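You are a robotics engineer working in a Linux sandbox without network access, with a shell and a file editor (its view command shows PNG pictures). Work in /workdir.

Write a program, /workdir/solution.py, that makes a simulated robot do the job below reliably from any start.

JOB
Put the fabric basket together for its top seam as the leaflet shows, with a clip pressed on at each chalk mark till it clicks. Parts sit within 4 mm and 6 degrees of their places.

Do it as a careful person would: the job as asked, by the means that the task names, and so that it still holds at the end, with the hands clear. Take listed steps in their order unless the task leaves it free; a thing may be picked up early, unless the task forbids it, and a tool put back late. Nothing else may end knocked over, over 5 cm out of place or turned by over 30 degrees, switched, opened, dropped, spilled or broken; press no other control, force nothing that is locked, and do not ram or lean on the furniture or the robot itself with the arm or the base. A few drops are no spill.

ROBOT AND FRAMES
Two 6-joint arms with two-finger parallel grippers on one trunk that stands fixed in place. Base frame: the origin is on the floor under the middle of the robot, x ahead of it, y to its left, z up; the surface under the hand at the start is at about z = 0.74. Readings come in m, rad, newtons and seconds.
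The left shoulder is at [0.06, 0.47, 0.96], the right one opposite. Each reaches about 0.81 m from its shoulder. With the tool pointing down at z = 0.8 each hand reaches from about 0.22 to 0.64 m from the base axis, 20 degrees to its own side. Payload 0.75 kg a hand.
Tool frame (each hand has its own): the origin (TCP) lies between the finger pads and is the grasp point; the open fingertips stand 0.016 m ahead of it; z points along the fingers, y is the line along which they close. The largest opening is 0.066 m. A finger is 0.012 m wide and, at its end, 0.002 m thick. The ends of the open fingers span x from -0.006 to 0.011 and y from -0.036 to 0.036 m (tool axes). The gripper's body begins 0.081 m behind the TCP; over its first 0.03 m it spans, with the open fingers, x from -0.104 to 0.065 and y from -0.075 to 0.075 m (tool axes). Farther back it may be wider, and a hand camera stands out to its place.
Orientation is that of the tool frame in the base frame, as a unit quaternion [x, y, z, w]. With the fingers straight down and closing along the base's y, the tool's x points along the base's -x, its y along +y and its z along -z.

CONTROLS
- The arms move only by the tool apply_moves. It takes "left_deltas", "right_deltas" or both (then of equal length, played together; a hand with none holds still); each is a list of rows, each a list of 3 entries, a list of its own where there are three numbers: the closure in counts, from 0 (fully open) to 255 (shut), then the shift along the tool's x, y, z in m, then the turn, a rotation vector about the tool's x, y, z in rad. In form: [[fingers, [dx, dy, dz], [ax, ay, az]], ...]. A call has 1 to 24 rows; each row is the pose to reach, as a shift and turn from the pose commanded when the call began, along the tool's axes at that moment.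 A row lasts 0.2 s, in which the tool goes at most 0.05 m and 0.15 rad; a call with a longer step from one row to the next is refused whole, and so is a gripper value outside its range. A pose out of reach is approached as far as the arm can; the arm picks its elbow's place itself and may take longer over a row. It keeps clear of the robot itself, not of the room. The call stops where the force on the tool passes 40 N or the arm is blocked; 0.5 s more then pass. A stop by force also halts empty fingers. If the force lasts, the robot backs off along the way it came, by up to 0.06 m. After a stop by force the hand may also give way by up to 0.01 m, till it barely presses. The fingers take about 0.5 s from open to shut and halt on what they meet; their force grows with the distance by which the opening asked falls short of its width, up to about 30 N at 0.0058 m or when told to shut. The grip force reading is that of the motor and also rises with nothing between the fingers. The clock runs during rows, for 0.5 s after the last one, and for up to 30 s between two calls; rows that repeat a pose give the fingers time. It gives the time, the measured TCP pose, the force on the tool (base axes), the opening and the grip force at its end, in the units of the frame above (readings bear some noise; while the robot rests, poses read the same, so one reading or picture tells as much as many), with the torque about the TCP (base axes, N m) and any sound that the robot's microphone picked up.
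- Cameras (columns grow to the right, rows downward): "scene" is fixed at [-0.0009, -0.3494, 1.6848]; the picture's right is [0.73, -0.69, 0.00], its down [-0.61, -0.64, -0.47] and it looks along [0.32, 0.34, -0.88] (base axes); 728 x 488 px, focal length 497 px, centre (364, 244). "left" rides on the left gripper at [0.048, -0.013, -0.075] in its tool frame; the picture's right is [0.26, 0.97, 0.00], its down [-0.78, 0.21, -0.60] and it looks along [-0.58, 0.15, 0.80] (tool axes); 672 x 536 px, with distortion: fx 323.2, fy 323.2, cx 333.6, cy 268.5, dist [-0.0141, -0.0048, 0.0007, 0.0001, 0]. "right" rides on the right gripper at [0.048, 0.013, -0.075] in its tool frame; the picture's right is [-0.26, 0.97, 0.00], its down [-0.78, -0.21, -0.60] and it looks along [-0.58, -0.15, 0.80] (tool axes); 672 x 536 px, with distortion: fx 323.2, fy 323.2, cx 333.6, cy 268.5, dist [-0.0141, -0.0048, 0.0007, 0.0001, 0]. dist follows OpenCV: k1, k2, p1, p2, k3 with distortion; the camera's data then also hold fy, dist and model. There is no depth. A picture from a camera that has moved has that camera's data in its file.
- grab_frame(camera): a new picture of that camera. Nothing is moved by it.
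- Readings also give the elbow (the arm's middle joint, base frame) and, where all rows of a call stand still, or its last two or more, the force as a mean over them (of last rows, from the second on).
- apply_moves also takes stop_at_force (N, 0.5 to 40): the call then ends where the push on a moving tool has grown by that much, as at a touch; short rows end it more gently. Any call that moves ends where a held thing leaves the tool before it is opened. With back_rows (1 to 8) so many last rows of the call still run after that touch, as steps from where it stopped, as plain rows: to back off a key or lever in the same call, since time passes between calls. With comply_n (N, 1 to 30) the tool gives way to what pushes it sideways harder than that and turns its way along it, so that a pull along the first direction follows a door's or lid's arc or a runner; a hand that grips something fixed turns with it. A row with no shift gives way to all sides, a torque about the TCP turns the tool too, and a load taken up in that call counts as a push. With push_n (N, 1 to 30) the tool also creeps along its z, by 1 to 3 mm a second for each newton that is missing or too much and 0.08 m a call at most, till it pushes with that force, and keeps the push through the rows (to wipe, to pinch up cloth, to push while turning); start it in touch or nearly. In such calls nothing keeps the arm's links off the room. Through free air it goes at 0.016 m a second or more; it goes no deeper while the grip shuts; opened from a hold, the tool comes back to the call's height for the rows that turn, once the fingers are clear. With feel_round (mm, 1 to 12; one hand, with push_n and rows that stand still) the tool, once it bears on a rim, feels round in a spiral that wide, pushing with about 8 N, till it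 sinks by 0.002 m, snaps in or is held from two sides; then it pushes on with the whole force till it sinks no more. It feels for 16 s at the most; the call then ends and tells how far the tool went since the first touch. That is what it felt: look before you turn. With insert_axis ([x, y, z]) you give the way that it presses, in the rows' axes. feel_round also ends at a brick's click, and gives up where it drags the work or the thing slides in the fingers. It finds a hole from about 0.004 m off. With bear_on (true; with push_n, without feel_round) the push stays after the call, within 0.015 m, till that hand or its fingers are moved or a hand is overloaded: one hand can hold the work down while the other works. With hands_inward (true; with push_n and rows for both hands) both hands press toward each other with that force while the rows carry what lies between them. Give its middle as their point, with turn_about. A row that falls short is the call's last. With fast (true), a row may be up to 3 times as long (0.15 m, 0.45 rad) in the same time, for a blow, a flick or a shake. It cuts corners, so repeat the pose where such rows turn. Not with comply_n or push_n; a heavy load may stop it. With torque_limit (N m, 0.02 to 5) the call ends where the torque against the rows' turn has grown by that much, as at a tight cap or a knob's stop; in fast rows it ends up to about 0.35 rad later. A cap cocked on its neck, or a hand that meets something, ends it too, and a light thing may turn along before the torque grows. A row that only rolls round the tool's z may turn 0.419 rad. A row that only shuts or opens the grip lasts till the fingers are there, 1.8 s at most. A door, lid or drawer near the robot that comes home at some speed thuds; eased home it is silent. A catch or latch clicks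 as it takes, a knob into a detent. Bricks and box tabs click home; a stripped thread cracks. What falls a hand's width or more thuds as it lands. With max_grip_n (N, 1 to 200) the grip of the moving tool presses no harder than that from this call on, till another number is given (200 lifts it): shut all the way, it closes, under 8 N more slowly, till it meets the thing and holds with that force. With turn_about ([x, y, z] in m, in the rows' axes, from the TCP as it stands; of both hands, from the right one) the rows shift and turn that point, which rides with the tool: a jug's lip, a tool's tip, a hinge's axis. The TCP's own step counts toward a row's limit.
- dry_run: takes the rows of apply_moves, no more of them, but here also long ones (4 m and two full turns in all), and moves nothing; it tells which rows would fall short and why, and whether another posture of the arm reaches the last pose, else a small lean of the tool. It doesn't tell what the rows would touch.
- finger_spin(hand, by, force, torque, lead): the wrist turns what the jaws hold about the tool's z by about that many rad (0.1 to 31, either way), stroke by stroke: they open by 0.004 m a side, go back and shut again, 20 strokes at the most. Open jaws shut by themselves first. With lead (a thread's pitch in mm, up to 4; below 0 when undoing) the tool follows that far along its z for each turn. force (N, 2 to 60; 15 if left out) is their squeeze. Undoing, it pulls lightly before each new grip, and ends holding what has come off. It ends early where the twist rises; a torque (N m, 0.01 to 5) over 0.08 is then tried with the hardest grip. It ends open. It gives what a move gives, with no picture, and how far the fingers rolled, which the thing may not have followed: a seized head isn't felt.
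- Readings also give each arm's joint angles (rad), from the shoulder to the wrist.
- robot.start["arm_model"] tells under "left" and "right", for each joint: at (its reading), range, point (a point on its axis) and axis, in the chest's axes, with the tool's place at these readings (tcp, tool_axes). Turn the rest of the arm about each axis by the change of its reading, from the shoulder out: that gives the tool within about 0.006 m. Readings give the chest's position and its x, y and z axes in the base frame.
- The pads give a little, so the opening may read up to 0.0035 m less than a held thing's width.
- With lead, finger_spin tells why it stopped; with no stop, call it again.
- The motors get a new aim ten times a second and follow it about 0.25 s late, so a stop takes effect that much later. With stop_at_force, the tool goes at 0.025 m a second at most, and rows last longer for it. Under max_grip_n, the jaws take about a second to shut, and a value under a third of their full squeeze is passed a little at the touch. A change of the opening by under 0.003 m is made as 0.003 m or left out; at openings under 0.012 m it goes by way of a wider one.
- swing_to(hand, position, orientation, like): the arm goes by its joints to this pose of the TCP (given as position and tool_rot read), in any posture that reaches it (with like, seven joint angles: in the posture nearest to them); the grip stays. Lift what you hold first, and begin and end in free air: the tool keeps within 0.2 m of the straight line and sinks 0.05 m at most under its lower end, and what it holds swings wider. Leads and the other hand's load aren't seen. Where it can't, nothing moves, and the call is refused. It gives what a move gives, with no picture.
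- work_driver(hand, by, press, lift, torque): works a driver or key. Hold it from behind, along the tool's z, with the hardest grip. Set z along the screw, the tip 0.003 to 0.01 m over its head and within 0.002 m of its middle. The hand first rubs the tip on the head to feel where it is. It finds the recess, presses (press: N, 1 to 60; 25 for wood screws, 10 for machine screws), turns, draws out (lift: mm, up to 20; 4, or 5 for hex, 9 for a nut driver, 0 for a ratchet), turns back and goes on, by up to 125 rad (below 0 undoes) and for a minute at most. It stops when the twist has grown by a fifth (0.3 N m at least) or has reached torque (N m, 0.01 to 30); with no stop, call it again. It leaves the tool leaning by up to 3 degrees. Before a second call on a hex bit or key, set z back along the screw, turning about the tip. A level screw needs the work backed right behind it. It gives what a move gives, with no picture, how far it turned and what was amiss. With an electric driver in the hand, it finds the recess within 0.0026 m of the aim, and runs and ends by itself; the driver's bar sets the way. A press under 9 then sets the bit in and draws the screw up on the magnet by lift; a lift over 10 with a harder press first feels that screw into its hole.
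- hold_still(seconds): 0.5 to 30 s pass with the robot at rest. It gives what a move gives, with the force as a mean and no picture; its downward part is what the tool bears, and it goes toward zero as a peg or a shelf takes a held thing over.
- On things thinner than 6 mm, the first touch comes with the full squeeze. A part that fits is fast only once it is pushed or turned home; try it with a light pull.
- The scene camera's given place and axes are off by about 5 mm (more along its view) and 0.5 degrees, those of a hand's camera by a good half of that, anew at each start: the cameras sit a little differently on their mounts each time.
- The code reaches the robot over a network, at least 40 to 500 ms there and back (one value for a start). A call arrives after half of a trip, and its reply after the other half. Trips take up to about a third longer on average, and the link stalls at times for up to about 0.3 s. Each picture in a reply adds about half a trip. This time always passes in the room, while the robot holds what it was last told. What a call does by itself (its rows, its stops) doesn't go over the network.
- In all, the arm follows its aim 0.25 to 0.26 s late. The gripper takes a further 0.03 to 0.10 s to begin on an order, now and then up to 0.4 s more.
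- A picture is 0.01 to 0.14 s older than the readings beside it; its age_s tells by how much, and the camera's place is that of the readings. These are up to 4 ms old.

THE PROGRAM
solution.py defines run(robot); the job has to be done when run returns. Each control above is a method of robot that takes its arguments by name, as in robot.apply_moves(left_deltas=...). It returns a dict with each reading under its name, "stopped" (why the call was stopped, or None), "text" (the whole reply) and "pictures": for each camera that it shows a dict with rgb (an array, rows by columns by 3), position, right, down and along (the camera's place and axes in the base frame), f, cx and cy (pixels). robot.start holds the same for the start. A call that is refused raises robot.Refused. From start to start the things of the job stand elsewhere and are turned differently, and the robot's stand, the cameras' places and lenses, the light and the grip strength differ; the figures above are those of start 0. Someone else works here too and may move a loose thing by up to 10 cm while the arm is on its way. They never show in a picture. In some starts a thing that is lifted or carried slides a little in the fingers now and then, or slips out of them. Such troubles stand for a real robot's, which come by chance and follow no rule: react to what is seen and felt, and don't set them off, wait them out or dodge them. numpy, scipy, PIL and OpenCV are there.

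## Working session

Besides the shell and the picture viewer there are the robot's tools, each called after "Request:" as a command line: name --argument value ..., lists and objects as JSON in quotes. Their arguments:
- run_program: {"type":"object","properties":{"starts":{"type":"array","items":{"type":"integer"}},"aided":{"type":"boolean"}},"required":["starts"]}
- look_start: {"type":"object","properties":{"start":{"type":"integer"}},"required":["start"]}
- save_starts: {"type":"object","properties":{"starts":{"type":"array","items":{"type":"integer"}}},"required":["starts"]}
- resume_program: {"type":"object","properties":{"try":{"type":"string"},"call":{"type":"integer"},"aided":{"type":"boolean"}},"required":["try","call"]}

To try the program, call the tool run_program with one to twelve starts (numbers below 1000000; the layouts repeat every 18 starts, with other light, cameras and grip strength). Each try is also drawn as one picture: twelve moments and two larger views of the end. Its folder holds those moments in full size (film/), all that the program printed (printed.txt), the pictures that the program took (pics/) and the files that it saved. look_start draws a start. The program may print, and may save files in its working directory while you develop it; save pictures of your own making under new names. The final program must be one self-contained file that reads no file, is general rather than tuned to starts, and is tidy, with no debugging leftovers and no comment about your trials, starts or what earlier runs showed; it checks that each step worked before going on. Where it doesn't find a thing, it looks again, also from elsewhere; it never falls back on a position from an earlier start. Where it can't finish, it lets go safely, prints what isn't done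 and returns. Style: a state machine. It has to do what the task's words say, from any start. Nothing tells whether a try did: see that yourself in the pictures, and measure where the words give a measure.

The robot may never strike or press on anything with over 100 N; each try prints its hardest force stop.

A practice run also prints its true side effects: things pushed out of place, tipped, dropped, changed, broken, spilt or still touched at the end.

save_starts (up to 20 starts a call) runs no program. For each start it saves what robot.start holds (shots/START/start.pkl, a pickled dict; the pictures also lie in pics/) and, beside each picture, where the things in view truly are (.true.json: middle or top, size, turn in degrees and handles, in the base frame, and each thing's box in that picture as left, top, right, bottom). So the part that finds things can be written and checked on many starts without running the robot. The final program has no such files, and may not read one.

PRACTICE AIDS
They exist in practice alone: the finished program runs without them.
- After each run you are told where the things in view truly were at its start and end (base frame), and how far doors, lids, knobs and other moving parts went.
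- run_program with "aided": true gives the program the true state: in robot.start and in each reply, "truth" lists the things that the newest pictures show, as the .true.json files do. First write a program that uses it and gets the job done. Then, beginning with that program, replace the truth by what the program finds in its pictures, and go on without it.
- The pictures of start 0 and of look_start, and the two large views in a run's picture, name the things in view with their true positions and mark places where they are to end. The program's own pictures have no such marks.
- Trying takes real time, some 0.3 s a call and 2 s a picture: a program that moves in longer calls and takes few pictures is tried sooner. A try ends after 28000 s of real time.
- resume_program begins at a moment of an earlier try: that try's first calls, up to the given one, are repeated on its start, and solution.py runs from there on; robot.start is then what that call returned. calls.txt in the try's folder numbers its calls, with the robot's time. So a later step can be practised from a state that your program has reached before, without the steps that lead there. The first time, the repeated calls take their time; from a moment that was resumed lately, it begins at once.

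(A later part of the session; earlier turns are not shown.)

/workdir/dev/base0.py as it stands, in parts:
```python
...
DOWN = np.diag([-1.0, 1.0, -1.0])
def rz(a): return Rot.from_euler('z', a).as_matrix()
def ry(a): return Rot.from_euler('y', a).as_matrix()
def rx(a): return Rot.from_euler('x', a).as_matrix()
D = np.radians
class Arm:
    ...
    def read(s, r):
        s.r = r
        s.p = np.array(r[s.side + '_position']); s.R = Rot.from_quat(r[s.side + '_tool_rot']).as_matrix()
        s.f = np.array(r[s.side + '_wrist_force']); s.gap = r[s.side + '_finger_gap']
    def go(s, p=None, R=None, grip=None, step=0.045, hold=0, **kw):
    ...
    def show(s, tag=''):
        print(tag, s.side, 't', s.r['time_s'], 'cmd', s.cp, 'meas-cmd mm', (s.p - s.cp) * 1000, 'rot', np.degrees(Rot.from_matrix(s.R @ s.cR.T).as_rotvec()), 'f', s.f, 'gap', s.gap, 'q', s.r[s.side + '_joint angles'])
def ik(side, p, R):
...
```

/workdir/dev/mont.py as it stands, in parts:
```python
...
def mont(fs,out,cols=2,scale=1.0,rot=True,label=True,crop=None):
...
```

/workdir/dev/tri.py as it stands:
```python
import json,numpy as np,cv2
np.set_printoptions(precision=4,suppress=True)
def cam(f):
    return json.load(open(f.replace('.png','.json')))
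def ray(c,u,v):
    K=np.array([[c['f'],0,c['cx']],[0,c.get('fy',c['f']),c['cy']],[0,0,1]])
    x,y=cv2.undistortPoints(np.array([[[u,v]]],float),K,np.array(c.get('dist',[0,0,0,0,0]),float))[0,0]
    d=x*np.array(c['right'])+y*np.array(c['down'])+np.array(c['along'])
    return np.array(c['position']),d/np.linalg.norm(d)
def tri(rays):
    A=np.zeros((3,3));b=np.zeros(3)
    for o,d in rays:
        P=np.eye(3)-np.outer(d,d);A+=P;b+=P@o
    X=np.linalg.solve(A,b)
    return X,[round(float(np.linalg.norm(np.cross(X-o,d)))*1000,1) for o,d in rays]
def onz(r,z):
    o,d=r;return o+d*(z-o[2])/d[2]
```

View /workdir/v/a.png

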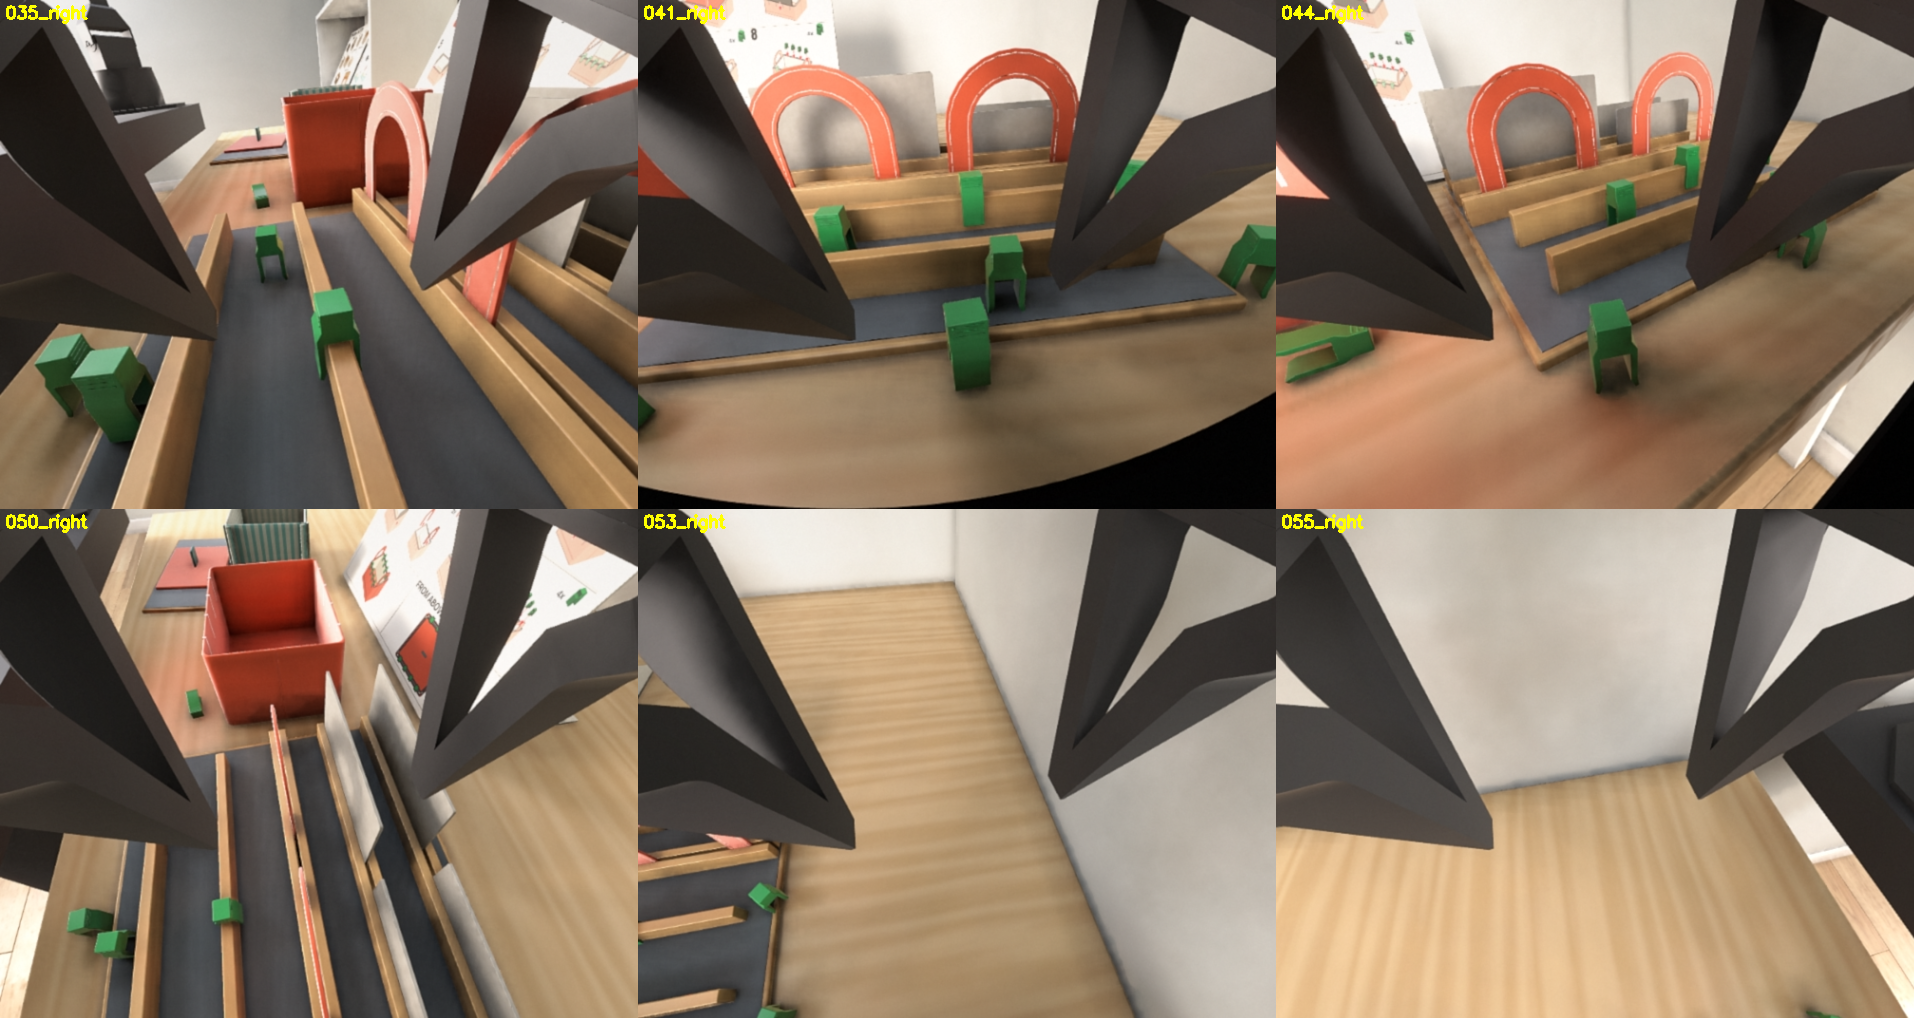

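View /workdir/v/b.png

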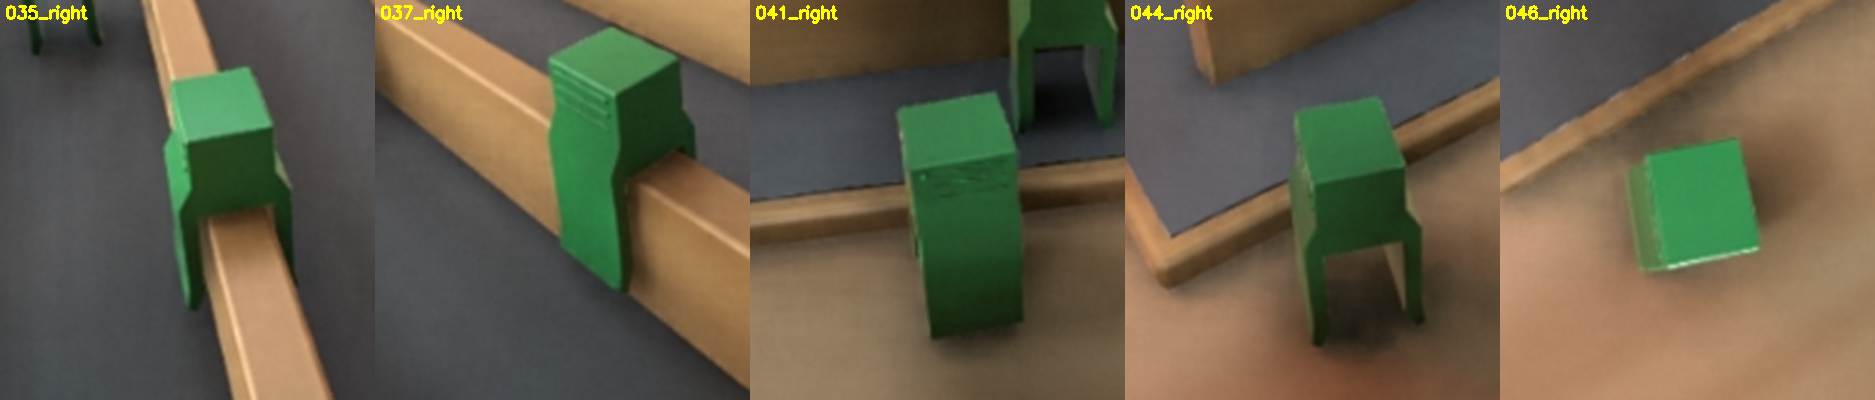

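```bash
cd /workdir; cat >> dev/base0.py <<'EOF'
def fk(side, q):
    sg = 1 if side == 'right' else -1
    A = rz(q[0] * sg); B = A @ ry(q[1]); C = A @ ry(q[1] + q[3] - np.pi / 2)
    w = np.array([0.06, -0.47 * sg, 0.96]) + B @ [0.0596, 0, 0.3] + C @ [0.3, 0, 0]
    R = C @ rx(q[4] * sg) @ ry(q[5]) @ rx(q[6] * sg) @ np.array([[0, 0, -1], [0, 1, 0], [1, 0, 0.]]).T
    return w + 0.1997 * R[:, 2], R
def truth(r, name):
    return [(t['centre'], t['yaw'], t['tilt']) for t in r.get('truth', []) if t['name'] == name]
EOF
cat dev/base0.py > solution.py; cat >> solution.py <<'EOF'
def run(robot):
    L, R = Arm(robot, 'left'), Arm(robot, 'right')
    print(type(robot.start['truth']), robot.start['truth'][:1] if isinstance(robot.start['truth'],list) else robot.start['truth'].keys())
    L.go([0.35,0.3,1.05],DOWN)
    T=rz(D(-2))@ry(D(-15))@DOWN
    R.go([0.432,-0.029,0.9],T,grip=130);R.show()
    R.go([0.432,-0.029,0.832],T);R.show()
    robot.grab_frame(camera='right')
    R.go(grip=255,hold=2);R.show(); print(R.r['right_gripper_force'])
    r=robot.grab_frame(camera='scene');print(truth(r,'basket shell'))
    R.go(R.cp+[0,0,0.15],step=0.02);R.show()
    r=robot.grab_frame(camera='scene');print(truth(r,'basket shell'))
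    r=robot.grab_frame(camera='right')
    R.go([0.33,-0.46,R.cp[2]],rz(D(-88))@T,step=0.03);R.show()
    r=robot.grab_frame(camera='scene');print(truth(r,'basket shell'))
    R.go([0.33,-0.46,0.832],step=0.015);R.show()
    R.go(grip=130,hold=2)
    r=robot.grab_frame(camera='scene');print(truth(r,'basket shell'))
    R.go(R.cp+[0,0,0.1]);
    R.go([0.42,-0.46,0.93],DOWN,grip=255);R.show()
    q0,_=ik('right',R.cp,R.cR)
    log=[]
    for j in (0,1,3,4,5,6):
        for k in list(range(1,9))+list(range(7,-9,-1))+list(range(-7,1)):
            q=q0.copy();q[j]+=k*0.004
            p,Rm=fk('right',q)
            r=R.go(p,Rm)
            log.append((j,q,np.array(r['right_joint angles']),R.p,R.R,R.f))
            if k in(-4,4) and j in (0,1,5): 
                pic=robot.grab_frame(camera='right')['pictures']['right']; log[-1]+=(pic,)
    pickle.dump(log,open('log.pkl','wb'))
EOF
```

```text
(no output)
```

Request:
run_program --starts '[0]' --aided true

```text
start 0: the program ran to its end; ended at 174 s after 220 calls; force stops 0; side effects: none; picture: runs/006_start0/film.png
truly, at the start (base frame, m): basket shell middle [0.435, 0.065, 0.79], turned -92.0 degrees; striped lining middle [0.47, 0.367, 0.796], turned -99.0 degrees; base pad middle [0.322, 0.39, 0.765], turned -99.0 degrees; long stiffener middle [0.523, -0.148, 0.794], turned -90.0 degrees; short stiffener middle [0.522, -0.3, 0.777], turned -90.0 degrees; basket handle middle [0.419, -0.138, 0.8], turned -90.0 degrees; long stiffener middle [0.473, -0.148, 0.794], turned -90.0 degrees; short stiffener middle [0.472, -0.3, 0.777], turned -90.0 degrees; basket handle middle [0.419, -0.282, 0.8], turned -90.0 degrees; binding clip middle [0.325, 0.012, 0.749], turned -173.0 degrees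; binding clip middle [0.335, -0.157, 0.764], turned 87.0 degrees; binding clip middle [0.359, -0.24, 0.769], turned -90.0 degrees; binding clip middle [0.367, -0.354, 0.764], turned 47.0 degrees; binding clip middle [0.245, -0.09, 0.756], turned -21.0 degrees; binding clip middle [0.25, -0.223, 0.756], turned 94.0 degrees; binding clip middle [0.279, -0.244, 0.764], turned -5.0 degrees
truly, at the end (base frame, m): basket shell middle [0.428, -0.448, 0.79], turned -177.0 degrees; striped lining middle [0.47, 0.367, 0.796], turned -99.0 degrees; base pad middle [0.322, 0.39, 0.765], turned -99.0 degrees; long stiffener middle [0.523, -0.148, 0.794], turned -90.0 degrees; short stiffener middle [0.522, -0.3, 0.777], turned -90.0 degrees; basket handle middle [0.419, -0.138, 0.8], turned -90.0 degrees; long stiffener middle [0.473, -0.148, 0.794], turned -90.0 degrees; short stiffener middle [0.472, -0.3, 0.777], turned -90.0 degrees; basket handle middle [0.419, -0.282, 0.8], turned -90.0 degrees; binding clip middle [0.325, 0.012, 0.749], turned -173.0 degrees; binding clip middle [0.335, -0.157, 0.764], turned 87.0 degrees; binding clip middle [0.359, -0.24, 0.769], turned -90.0 degrees; binding clip middle [0.367, -0.354, 0.764], turned 47.0 degrees; binding clip middle [0.245, -0.09, 0.756], turned -21.0 degrees; binding clip middle [0.25, -0.223, 0.756], turned 94.0 degrees; binding clip middle [0.279, -0.244, 0.764], turned -5.0 degrees
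<class 'list'> [{'name': 'basket shell', 'centre': [0.435, 0.065, 0.79], 'size': [0.19, 0.14, 0.1], 'yaw': -92.0, 'tilt': 0, 'foot_top_z': [0.74, 0.84]}]
 right t 3.9 cmd [ 0.432 -0.029  0.9  ] meas-cmd mm [-0.5 -1.8 -0.8] rot [-0.5552  0.0628  0.0767] f [-6.5 -7.8 -0.4] gap 0.032 q [0.944, 0.761, 0.0, 0.958, -0.229, 1.292, 1.026]
 right t 4.8 cmd [ 0.432 -0.029  0.832] meas-cmd mm [1.8 1.5 5.4] rot [ 0.1187 -0.4034  0.1674] f [1.1 1.8 2.1] gap 0.032 q [0.944, 0.827, 0.0, 1.044, -0.244, 1.127, 1.066]
 right t 6.3 cmd [ 0.432 -0.029  0.832] meas-cmd mm [2.4 0.9 4. ] rot [ 0.2253 -0.2916 -0.6279] f [-0.9 -2.5  3.9] gap 0.0023 q [0.942, 0.829, 0.0, 1.045, -0.243, 1.126, 1.079]
30.0
[([0.434, 0.065, 0.79], -91.0, 0)]
 right t 8.7 cmd [ 0.432 -0.029  0.982] meas-cmd mm [  1.1  -1.  -10.3] rot [-1.3567  0.5462  0.0865] f [-5.3 -6.2 -4.2] gap 0.0022 q [0.944, 0.777, 0.0, 0.684, -0.222, 1.557, 0.962]
[([0.431, 0.059, 0.92], -90.0, 4)]
 right t 12.5 cmd [ 0.33  -0.46   0.982] meas-cmd mm [ 2.8  2.1 -1.5] rot [0.2978 0.112  0.2304] f [ 6.2  0.8 -0.5] gap 0.0022 q [0.225, -0.213, 0.0, 2.094, -0.257, 1.328, 1.862]
[([0.427, -0.451, 0.932], -177.0, 2)]
 right t 15.4 cmd [ 0.33  -0.46   0.832] meas-cmd mm [3.5 2.7 4.8] rot [ 0.6193 -0.6364 -0.4883] f [1.2 0.5 4.4] gap 0.0022 q [0.225, 0.07, 0.0, 2.349, -0.347, 0.801, 2.056]
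[([0.428, -0.448, 0.79], -177.0, 0)]
 right t 21.1 cmd [ 0.42 -0.46  0.93] meas-cmd mm [-2.4  1.8 -0.9] rot [ 0.3438  0.     -0.1146] f [-7.2 -0.6 -1.3] gap 0.0 q [0.03, 0.086, 0.0, 1.915, 0.007, 1.143, 0.026]
```

```bash
cd /workdir; python3 - <<'EOF'
import pickle,numpy as np
np.set_printoptions(precision=1,suppress=True,linewidth=220)
log=pickle.load(open('runs/006_start0/log.pkl','rb'))
q0=log[-1][1]
for j in (0,1,3,4,5,6):
    L=[l for l in log if l[0]==j]
    print('joint',j)
    print(' cmd ',np.array([round((l[1][j]-q0[j])*1000) for l in L]))
    print(' read',np.array([round((l[2][j]-q0[j])*1000) for l in L]))
    print(' others first/last',(L[0][2]-q0)*1000,(L[-1][2]-q0)*1000)
EOF
```

```text
joint 0
 cmd  [  4   8  12  16  20  24  28  32  28  24  20  16  12   8   4   0  -4  -8 -12 -16 -20 -24 -28 -32 -28 -24 -20 -16 -12  -8  -4   0]
 read [  2   5   7  12  16  19  23  28  28  26  23  19  16  12   2  -2  -2  -4  -9 -18 -19 -21 -23 -28 -30 -28 -25 -21 -19  -9  -7  -2]
 others first/last [ 2.2 -5.6  0.   9.1  7.  -3.2 -1.8] [-1.8  1.4  0.  -1.9  7.   3.8  0.2]
joint 1
 cmd  [  4   8  12  16  20  24  28  32  28  24  20  16  12   8   4   0  -4  -8 -12 -16 -20 -24 -28 -32 -28 -24 -20 -16 -12  -8  -4   0]
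 read [  1   1   6   7  16  16  18  27  27  27  27  27  27  27  23  20  16  13   6  -1  -1  -8  -8 -13 -13 -13 -15 -15 -13 -13  -8  -5]
 others first/last [-1.8  1.4  0.  -1.9  7.   3.8  0.2] [-1.8 -4.6  0.  -1.9  7.   0.8 -4.8]
joint 3
 cmd  [  4   8  12  16  20  24  28  32  28  24  20  16  12   8   4   0  -4  -8 -12 -16 -20 -24 -28 -32 -28 -24 -20 -16 -12  -8  -4   0]
 read [ -2   0   2   7  11  16  18  25  26  26  25  23  19  14  12   5   4  -3  -5 -12 -14 -21 -23 -26 -28 -28 -26 -21 -19 -19 -12  -9]
 others first/last [-1.8 -4.6  0.  -1.9  7.  -1.2 -4.8] [-1.8  1.4  0.  -8.9  7.   3.8 -4.8]
joint 4
 cmd  [  4   8  12  16  20  24  28  32  28  24  20  16  12   8   4   0  -4  -8 -12 -16 -20 -24 -28 -32 -28 -24 -20 -16 -12  -8  -4   0]
 read [  7  12  23  23  26  28  31  44  38  37  31  31  21  21  21   9   9   9  -3  -3  -7  -7 -19 -19 -19 -19 -19  -7  -7  -7   2   7]
 others first/last [ 0.2  1.4  0.  -8.9  7.   3.8 -4.8] [ 0.2  1.4  0.  -1.9  7.   3.8 -3.8]
joint 5
 cmd  [  4   8  12  16  20  24  28  32  28  24  20  16  12   8   4   0  -4  -8 -12 -16 -20 -24 -28 -32 -28 -24 -20 -16 -12  -8  -4   0]
 read [  6   6   6  13  18  20  25  30  32  23  23  23  18  11  11   6  -1  -1  -8  -8 -15 -15 -22 -29 -29 -29 -24 -24 -17 -10 -10  -5]
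 others first/last [ 0.2  1.4  0.  -1.9  7.   5.8 -3.8] [ 0.2  2.4  0.   0.1  5.  -5.2 -1.8]
joint 6
 cmd  [  4   8  12  16  20  24  28  32  28  24  20  16  12   8   4   0  -4  -8 -12 -16 -20 -24 -28 -32 -28 -24 -20 -16 -12  -8  -4   0]
 read [ -2   7   7  14  14  14  14  28  28  19  19  12  12   3   3  -4  -4 -11 -11 -11 -23 -23 -28 -28 -28 -28 -28 -23 -23 -18 -12  -7]
 others first/last [ 0.2  2.4  0.   0.1  5.  -5.2 -1.8] [ 0.2  2.4  0.  -1.9  9.  -1.2 -6.8]
```

View /workdir/runs/006_start0/film.png

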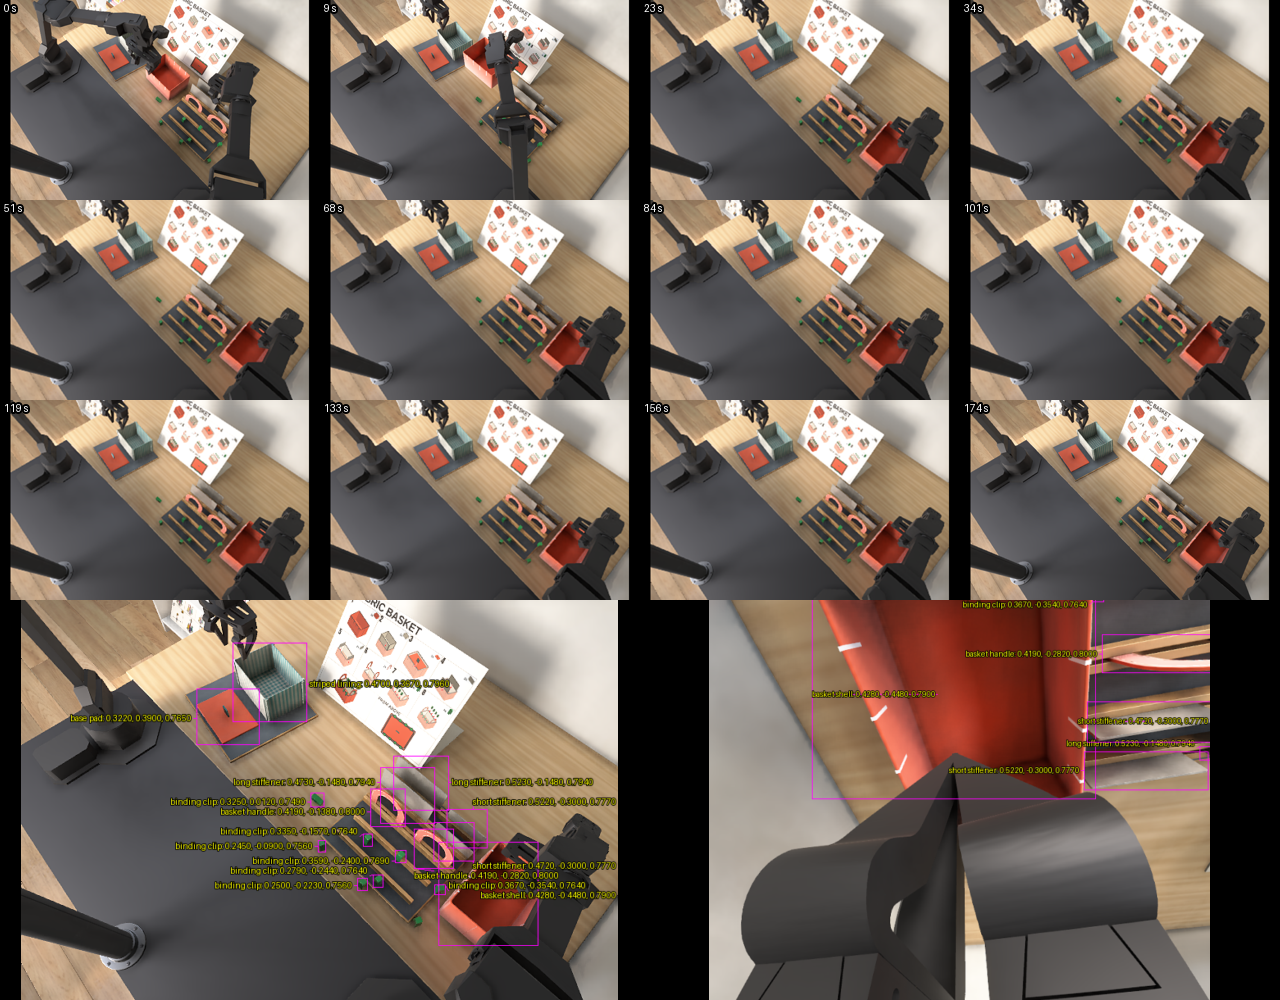

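```bash
cd /workdir; python3 - <<'EOF'
exec(open('dev/base0.py').read())
np.set_printoptions(precision=1,suppress=True,linewidth=220)
log=pickle.load(open('runs/006_start0/log.pkl','rb'))
q0=log[-1][1]; p0,_=fk('right',q0)
for j,ax in ((0,1),(4,1),(1,2)):
    L=[l for l in log if l[0]==j]
    print('joint',j)
    print(' pos ',np.array([(l[3][ax]-p0[ax])*1000 for l in L]))
    print(' fk  ',np.array([(fk('right',l[2])[0][ax]-p0[ax])*1000 for l in L]))
# image motion vs read motion
P=[l for l in log if len(l)>6]
def g(p): return cv2.cvtColor(p['rgb'],cv2.COLOR_RGB2GRAY)
import sys; sys.path.insert(0,'dev')
from tri import *
def proj(c,X):
    d=np.array(X)-c['position'];x=np.array([d@c['right'],d@c['down'],d@c['along']]);return np.array([x[0]/x[2]*c['f']+c['cx'],x[1]/x[2]*c['f']+c['cy']])
ref=P[0][6]
cv2.imwrite('v/a.png',ref['rgb'][:,:,::-1])
pts=cv2.goodFeaturesToTrack(g(ref)[:260,:520],30,0.05,8)
pts=np.array([p for p in pts if ref['rgb'][int(p[0,1]),int(p[0,0]),1]>120])
print(pts[:,0])
X=[onz(ray(ref,*p[0]),0.835) for p in pts]
for l in P:
    c=l[6]
    n,st,e=cv2.calcOpticalFlowPyrLK(g(ref),g(c),pts,None,winSize=(15,15))
    pred=np.array([proj(c,x)-proj(ref,x) for x in X]);obs=(n-pts)[:,0]
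    print(l[0],round((l[1]-q0)[l[0]]*1000),'obs',np.median(obs,0),'pred',np.median(pred,0),'diff',np.median(obs-pred,0))
EOF
```

```text
joint 0
 pos  [ 1.9  2.9  3.9  5.6  7.1  8.3  9.7 11.1 11.5 10.7  9.5  8.1  6.7  5.5  3.1  1.6  0.7 -0.1 -1.5 -4.1 -4.8 -6.  -7.  -8.8 -9.2 -9.  -7.1 -5.9 -4.4 -1.7 -0.8  0.9]
 fk   [ 2.   3.1  3.8  5.6  7.1  8.1  9.6 11.4 11.3 10.7  9.6  8.1  7.1  5.6  3.   1.5  0.6 -0.1 -1.9 -4.6 -4.6 -6.2 -6.9 -8.7 -9.4 -8.7 -7.6 -6.2 -4.6 -1.5 -1.2  0.6]
joint 4
 pos  [ 1.3  2.1  4.1  4.   4.7  4.8  5.8  7.6  6.6  6.5  5.5  5.5  3.4  3.3  3.3  1.3  1.3  1.3 -1.  -1.  -1.8 -1.8 -3.8 -3.8 -3.8 -3.5 -3.3 -1.2 -1.2 -0.8  0.7  1.5]
 fk   [ 1.4  2.3  4.3  4.3  4.9  5.2  5.8  8.1  6.3  6.1  5.1  5.1  3.2  3.2  3.2  1.   1.   1.  -1.2 -1.2 -1.9 -1.9 -4.1 -4.1 -4.1 -3.3 -3.3 -1.2 -1.2 -0.5  0.4  1.4]
joint 1
 pos  [-0.  -0.1 -1.8 -2.9 -5.8 -6.  -6.5 -9.5 -9.5 -9.5 -9.5 -9.4 -9.2 -9.  -7.9 -6.3 -5.2 -4.  -1.3  0.7  0.7  3.3  3.4  5.4  5.6  5.6  5.4  5.4  5.4  5.2  3.2  2.2]
 fk   [-0.  -0.  -1.8 -2.2 -5.4 -5.4 -6.1 -9.4 -9.3 -9.4 -9.4 -9.4 -9.1 -9.1 -7.6 -6.6 -5.1 -4.1 -1.5  1.   1.   3.5  3.5  5.3  5.3  5.3  5.8  5.8  5.   5.   3.2  2.2]
[[211. 161.]
 [489. 246.]
 [497. 177.]
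 [244. 232.]
 [168.  68.]
 [496.  93.]
 [231. 145.]
 [259. 210.]
 [199.  66.]
 [500. 159.]
 [514.   5.]
 [495. 257.]]
0 16 obs [0. 0.] pred [0. 0.] diff [0. 0.]
0 16 obs [-4.3433  0.9701] pred [-4.2658  0.9938] diff [-0.3961 -0.009 ]
0 -16 obs [19.0044 -1.7612] pred [18.3617 -5.6422] diff [0.6426 1.6669]
0 -16 obs [23.8872 -1.3221] pred [22.9418 -6.0094] diff [0.6726 1.8027]
1 16 obs [ 9.3204 -0.006 ] pred [ 9.219  -0.5764] diff [0.2722 0.6898]
1 16 obs [7.3165 6.9448] pred [11.8983  7.3511] diff [-1.3467  0.8597]
1 -16 obs [ 8.5145 -4.4473] pred [ 8.0109 -5.6331] diff [0.2812 0.6212]
1 -16 obs [ 6.9323 -8.8115] pred [  6.5752 -10.8344] diff [0.4512 1.1002]
5 16 obs [7.4477 3.0637] pred [7.6278 2.1317] diff [-0.1814  0.6448]
5 16 obs [10.5778  8.5913] pred [11.2009  7.5196] diff [-0.2204  0.9293]
5 -16 obs [ 7.6259 -9.6235] pred [  7.6705 -10.3807] diff [-0.0081  0.41  ]
5 -16 obs [  3.8896 -16.0729] pred [  3.339  -17.9093] diff [0.7618 1.3436]
```

```bash
cd /workdir; python3 - <<'EOF'
import cv2,numpy as np,sys
sys.path.insert(0,'dev')
from mont import mont
def crop(f,x,y,w=170,h=140):
    i=cv2.rotate(cv2.imread(f),cv2.ROTATE_180); x=int(np.clip(x-w/2,0,672-w));y=int(np.clip(y-h/2,0,536-h)); return i[y:y+h,x:x+w]
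P='runs/005_start0/pics/'
ims=[crop(P+'031_left.png',100,480),crop(P+'031_left.png',420,440),crop('runs/004_start0/pics/022_left.png',560,470),crop('runs/003_start0/pics/027_right.png',320,90),
crop(P+'013_left.png',350,300),crop(P+'015_left.png',330,310),crop(P+'020_left.png',240,150,170,140),crop('runs/004_start0/pics/022_left.png',170,340)]
mont(ims,'v/a.png',4,2.7,rot=False)
EOF
```

```text
(no output)
```

View /workdir/v/a.png

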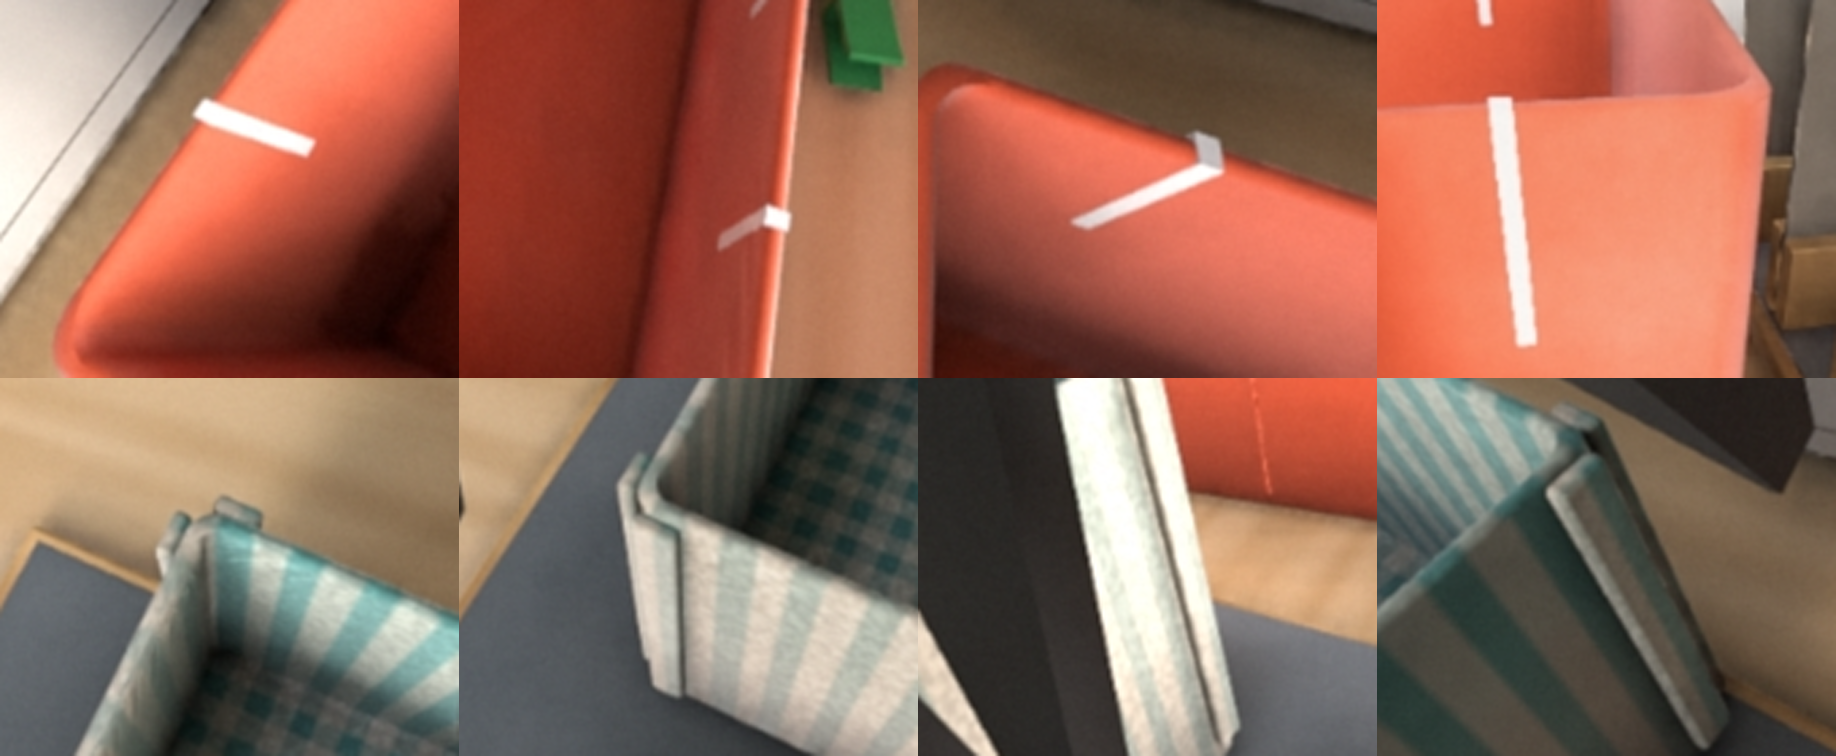

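```bash
cd /workdir; python3 dev/mont.py $(for i in $(seq 0 17); do echo shots/$i/pics/000_left.png; done) -c 6 -s 0.47
```

```text
(no output)
```

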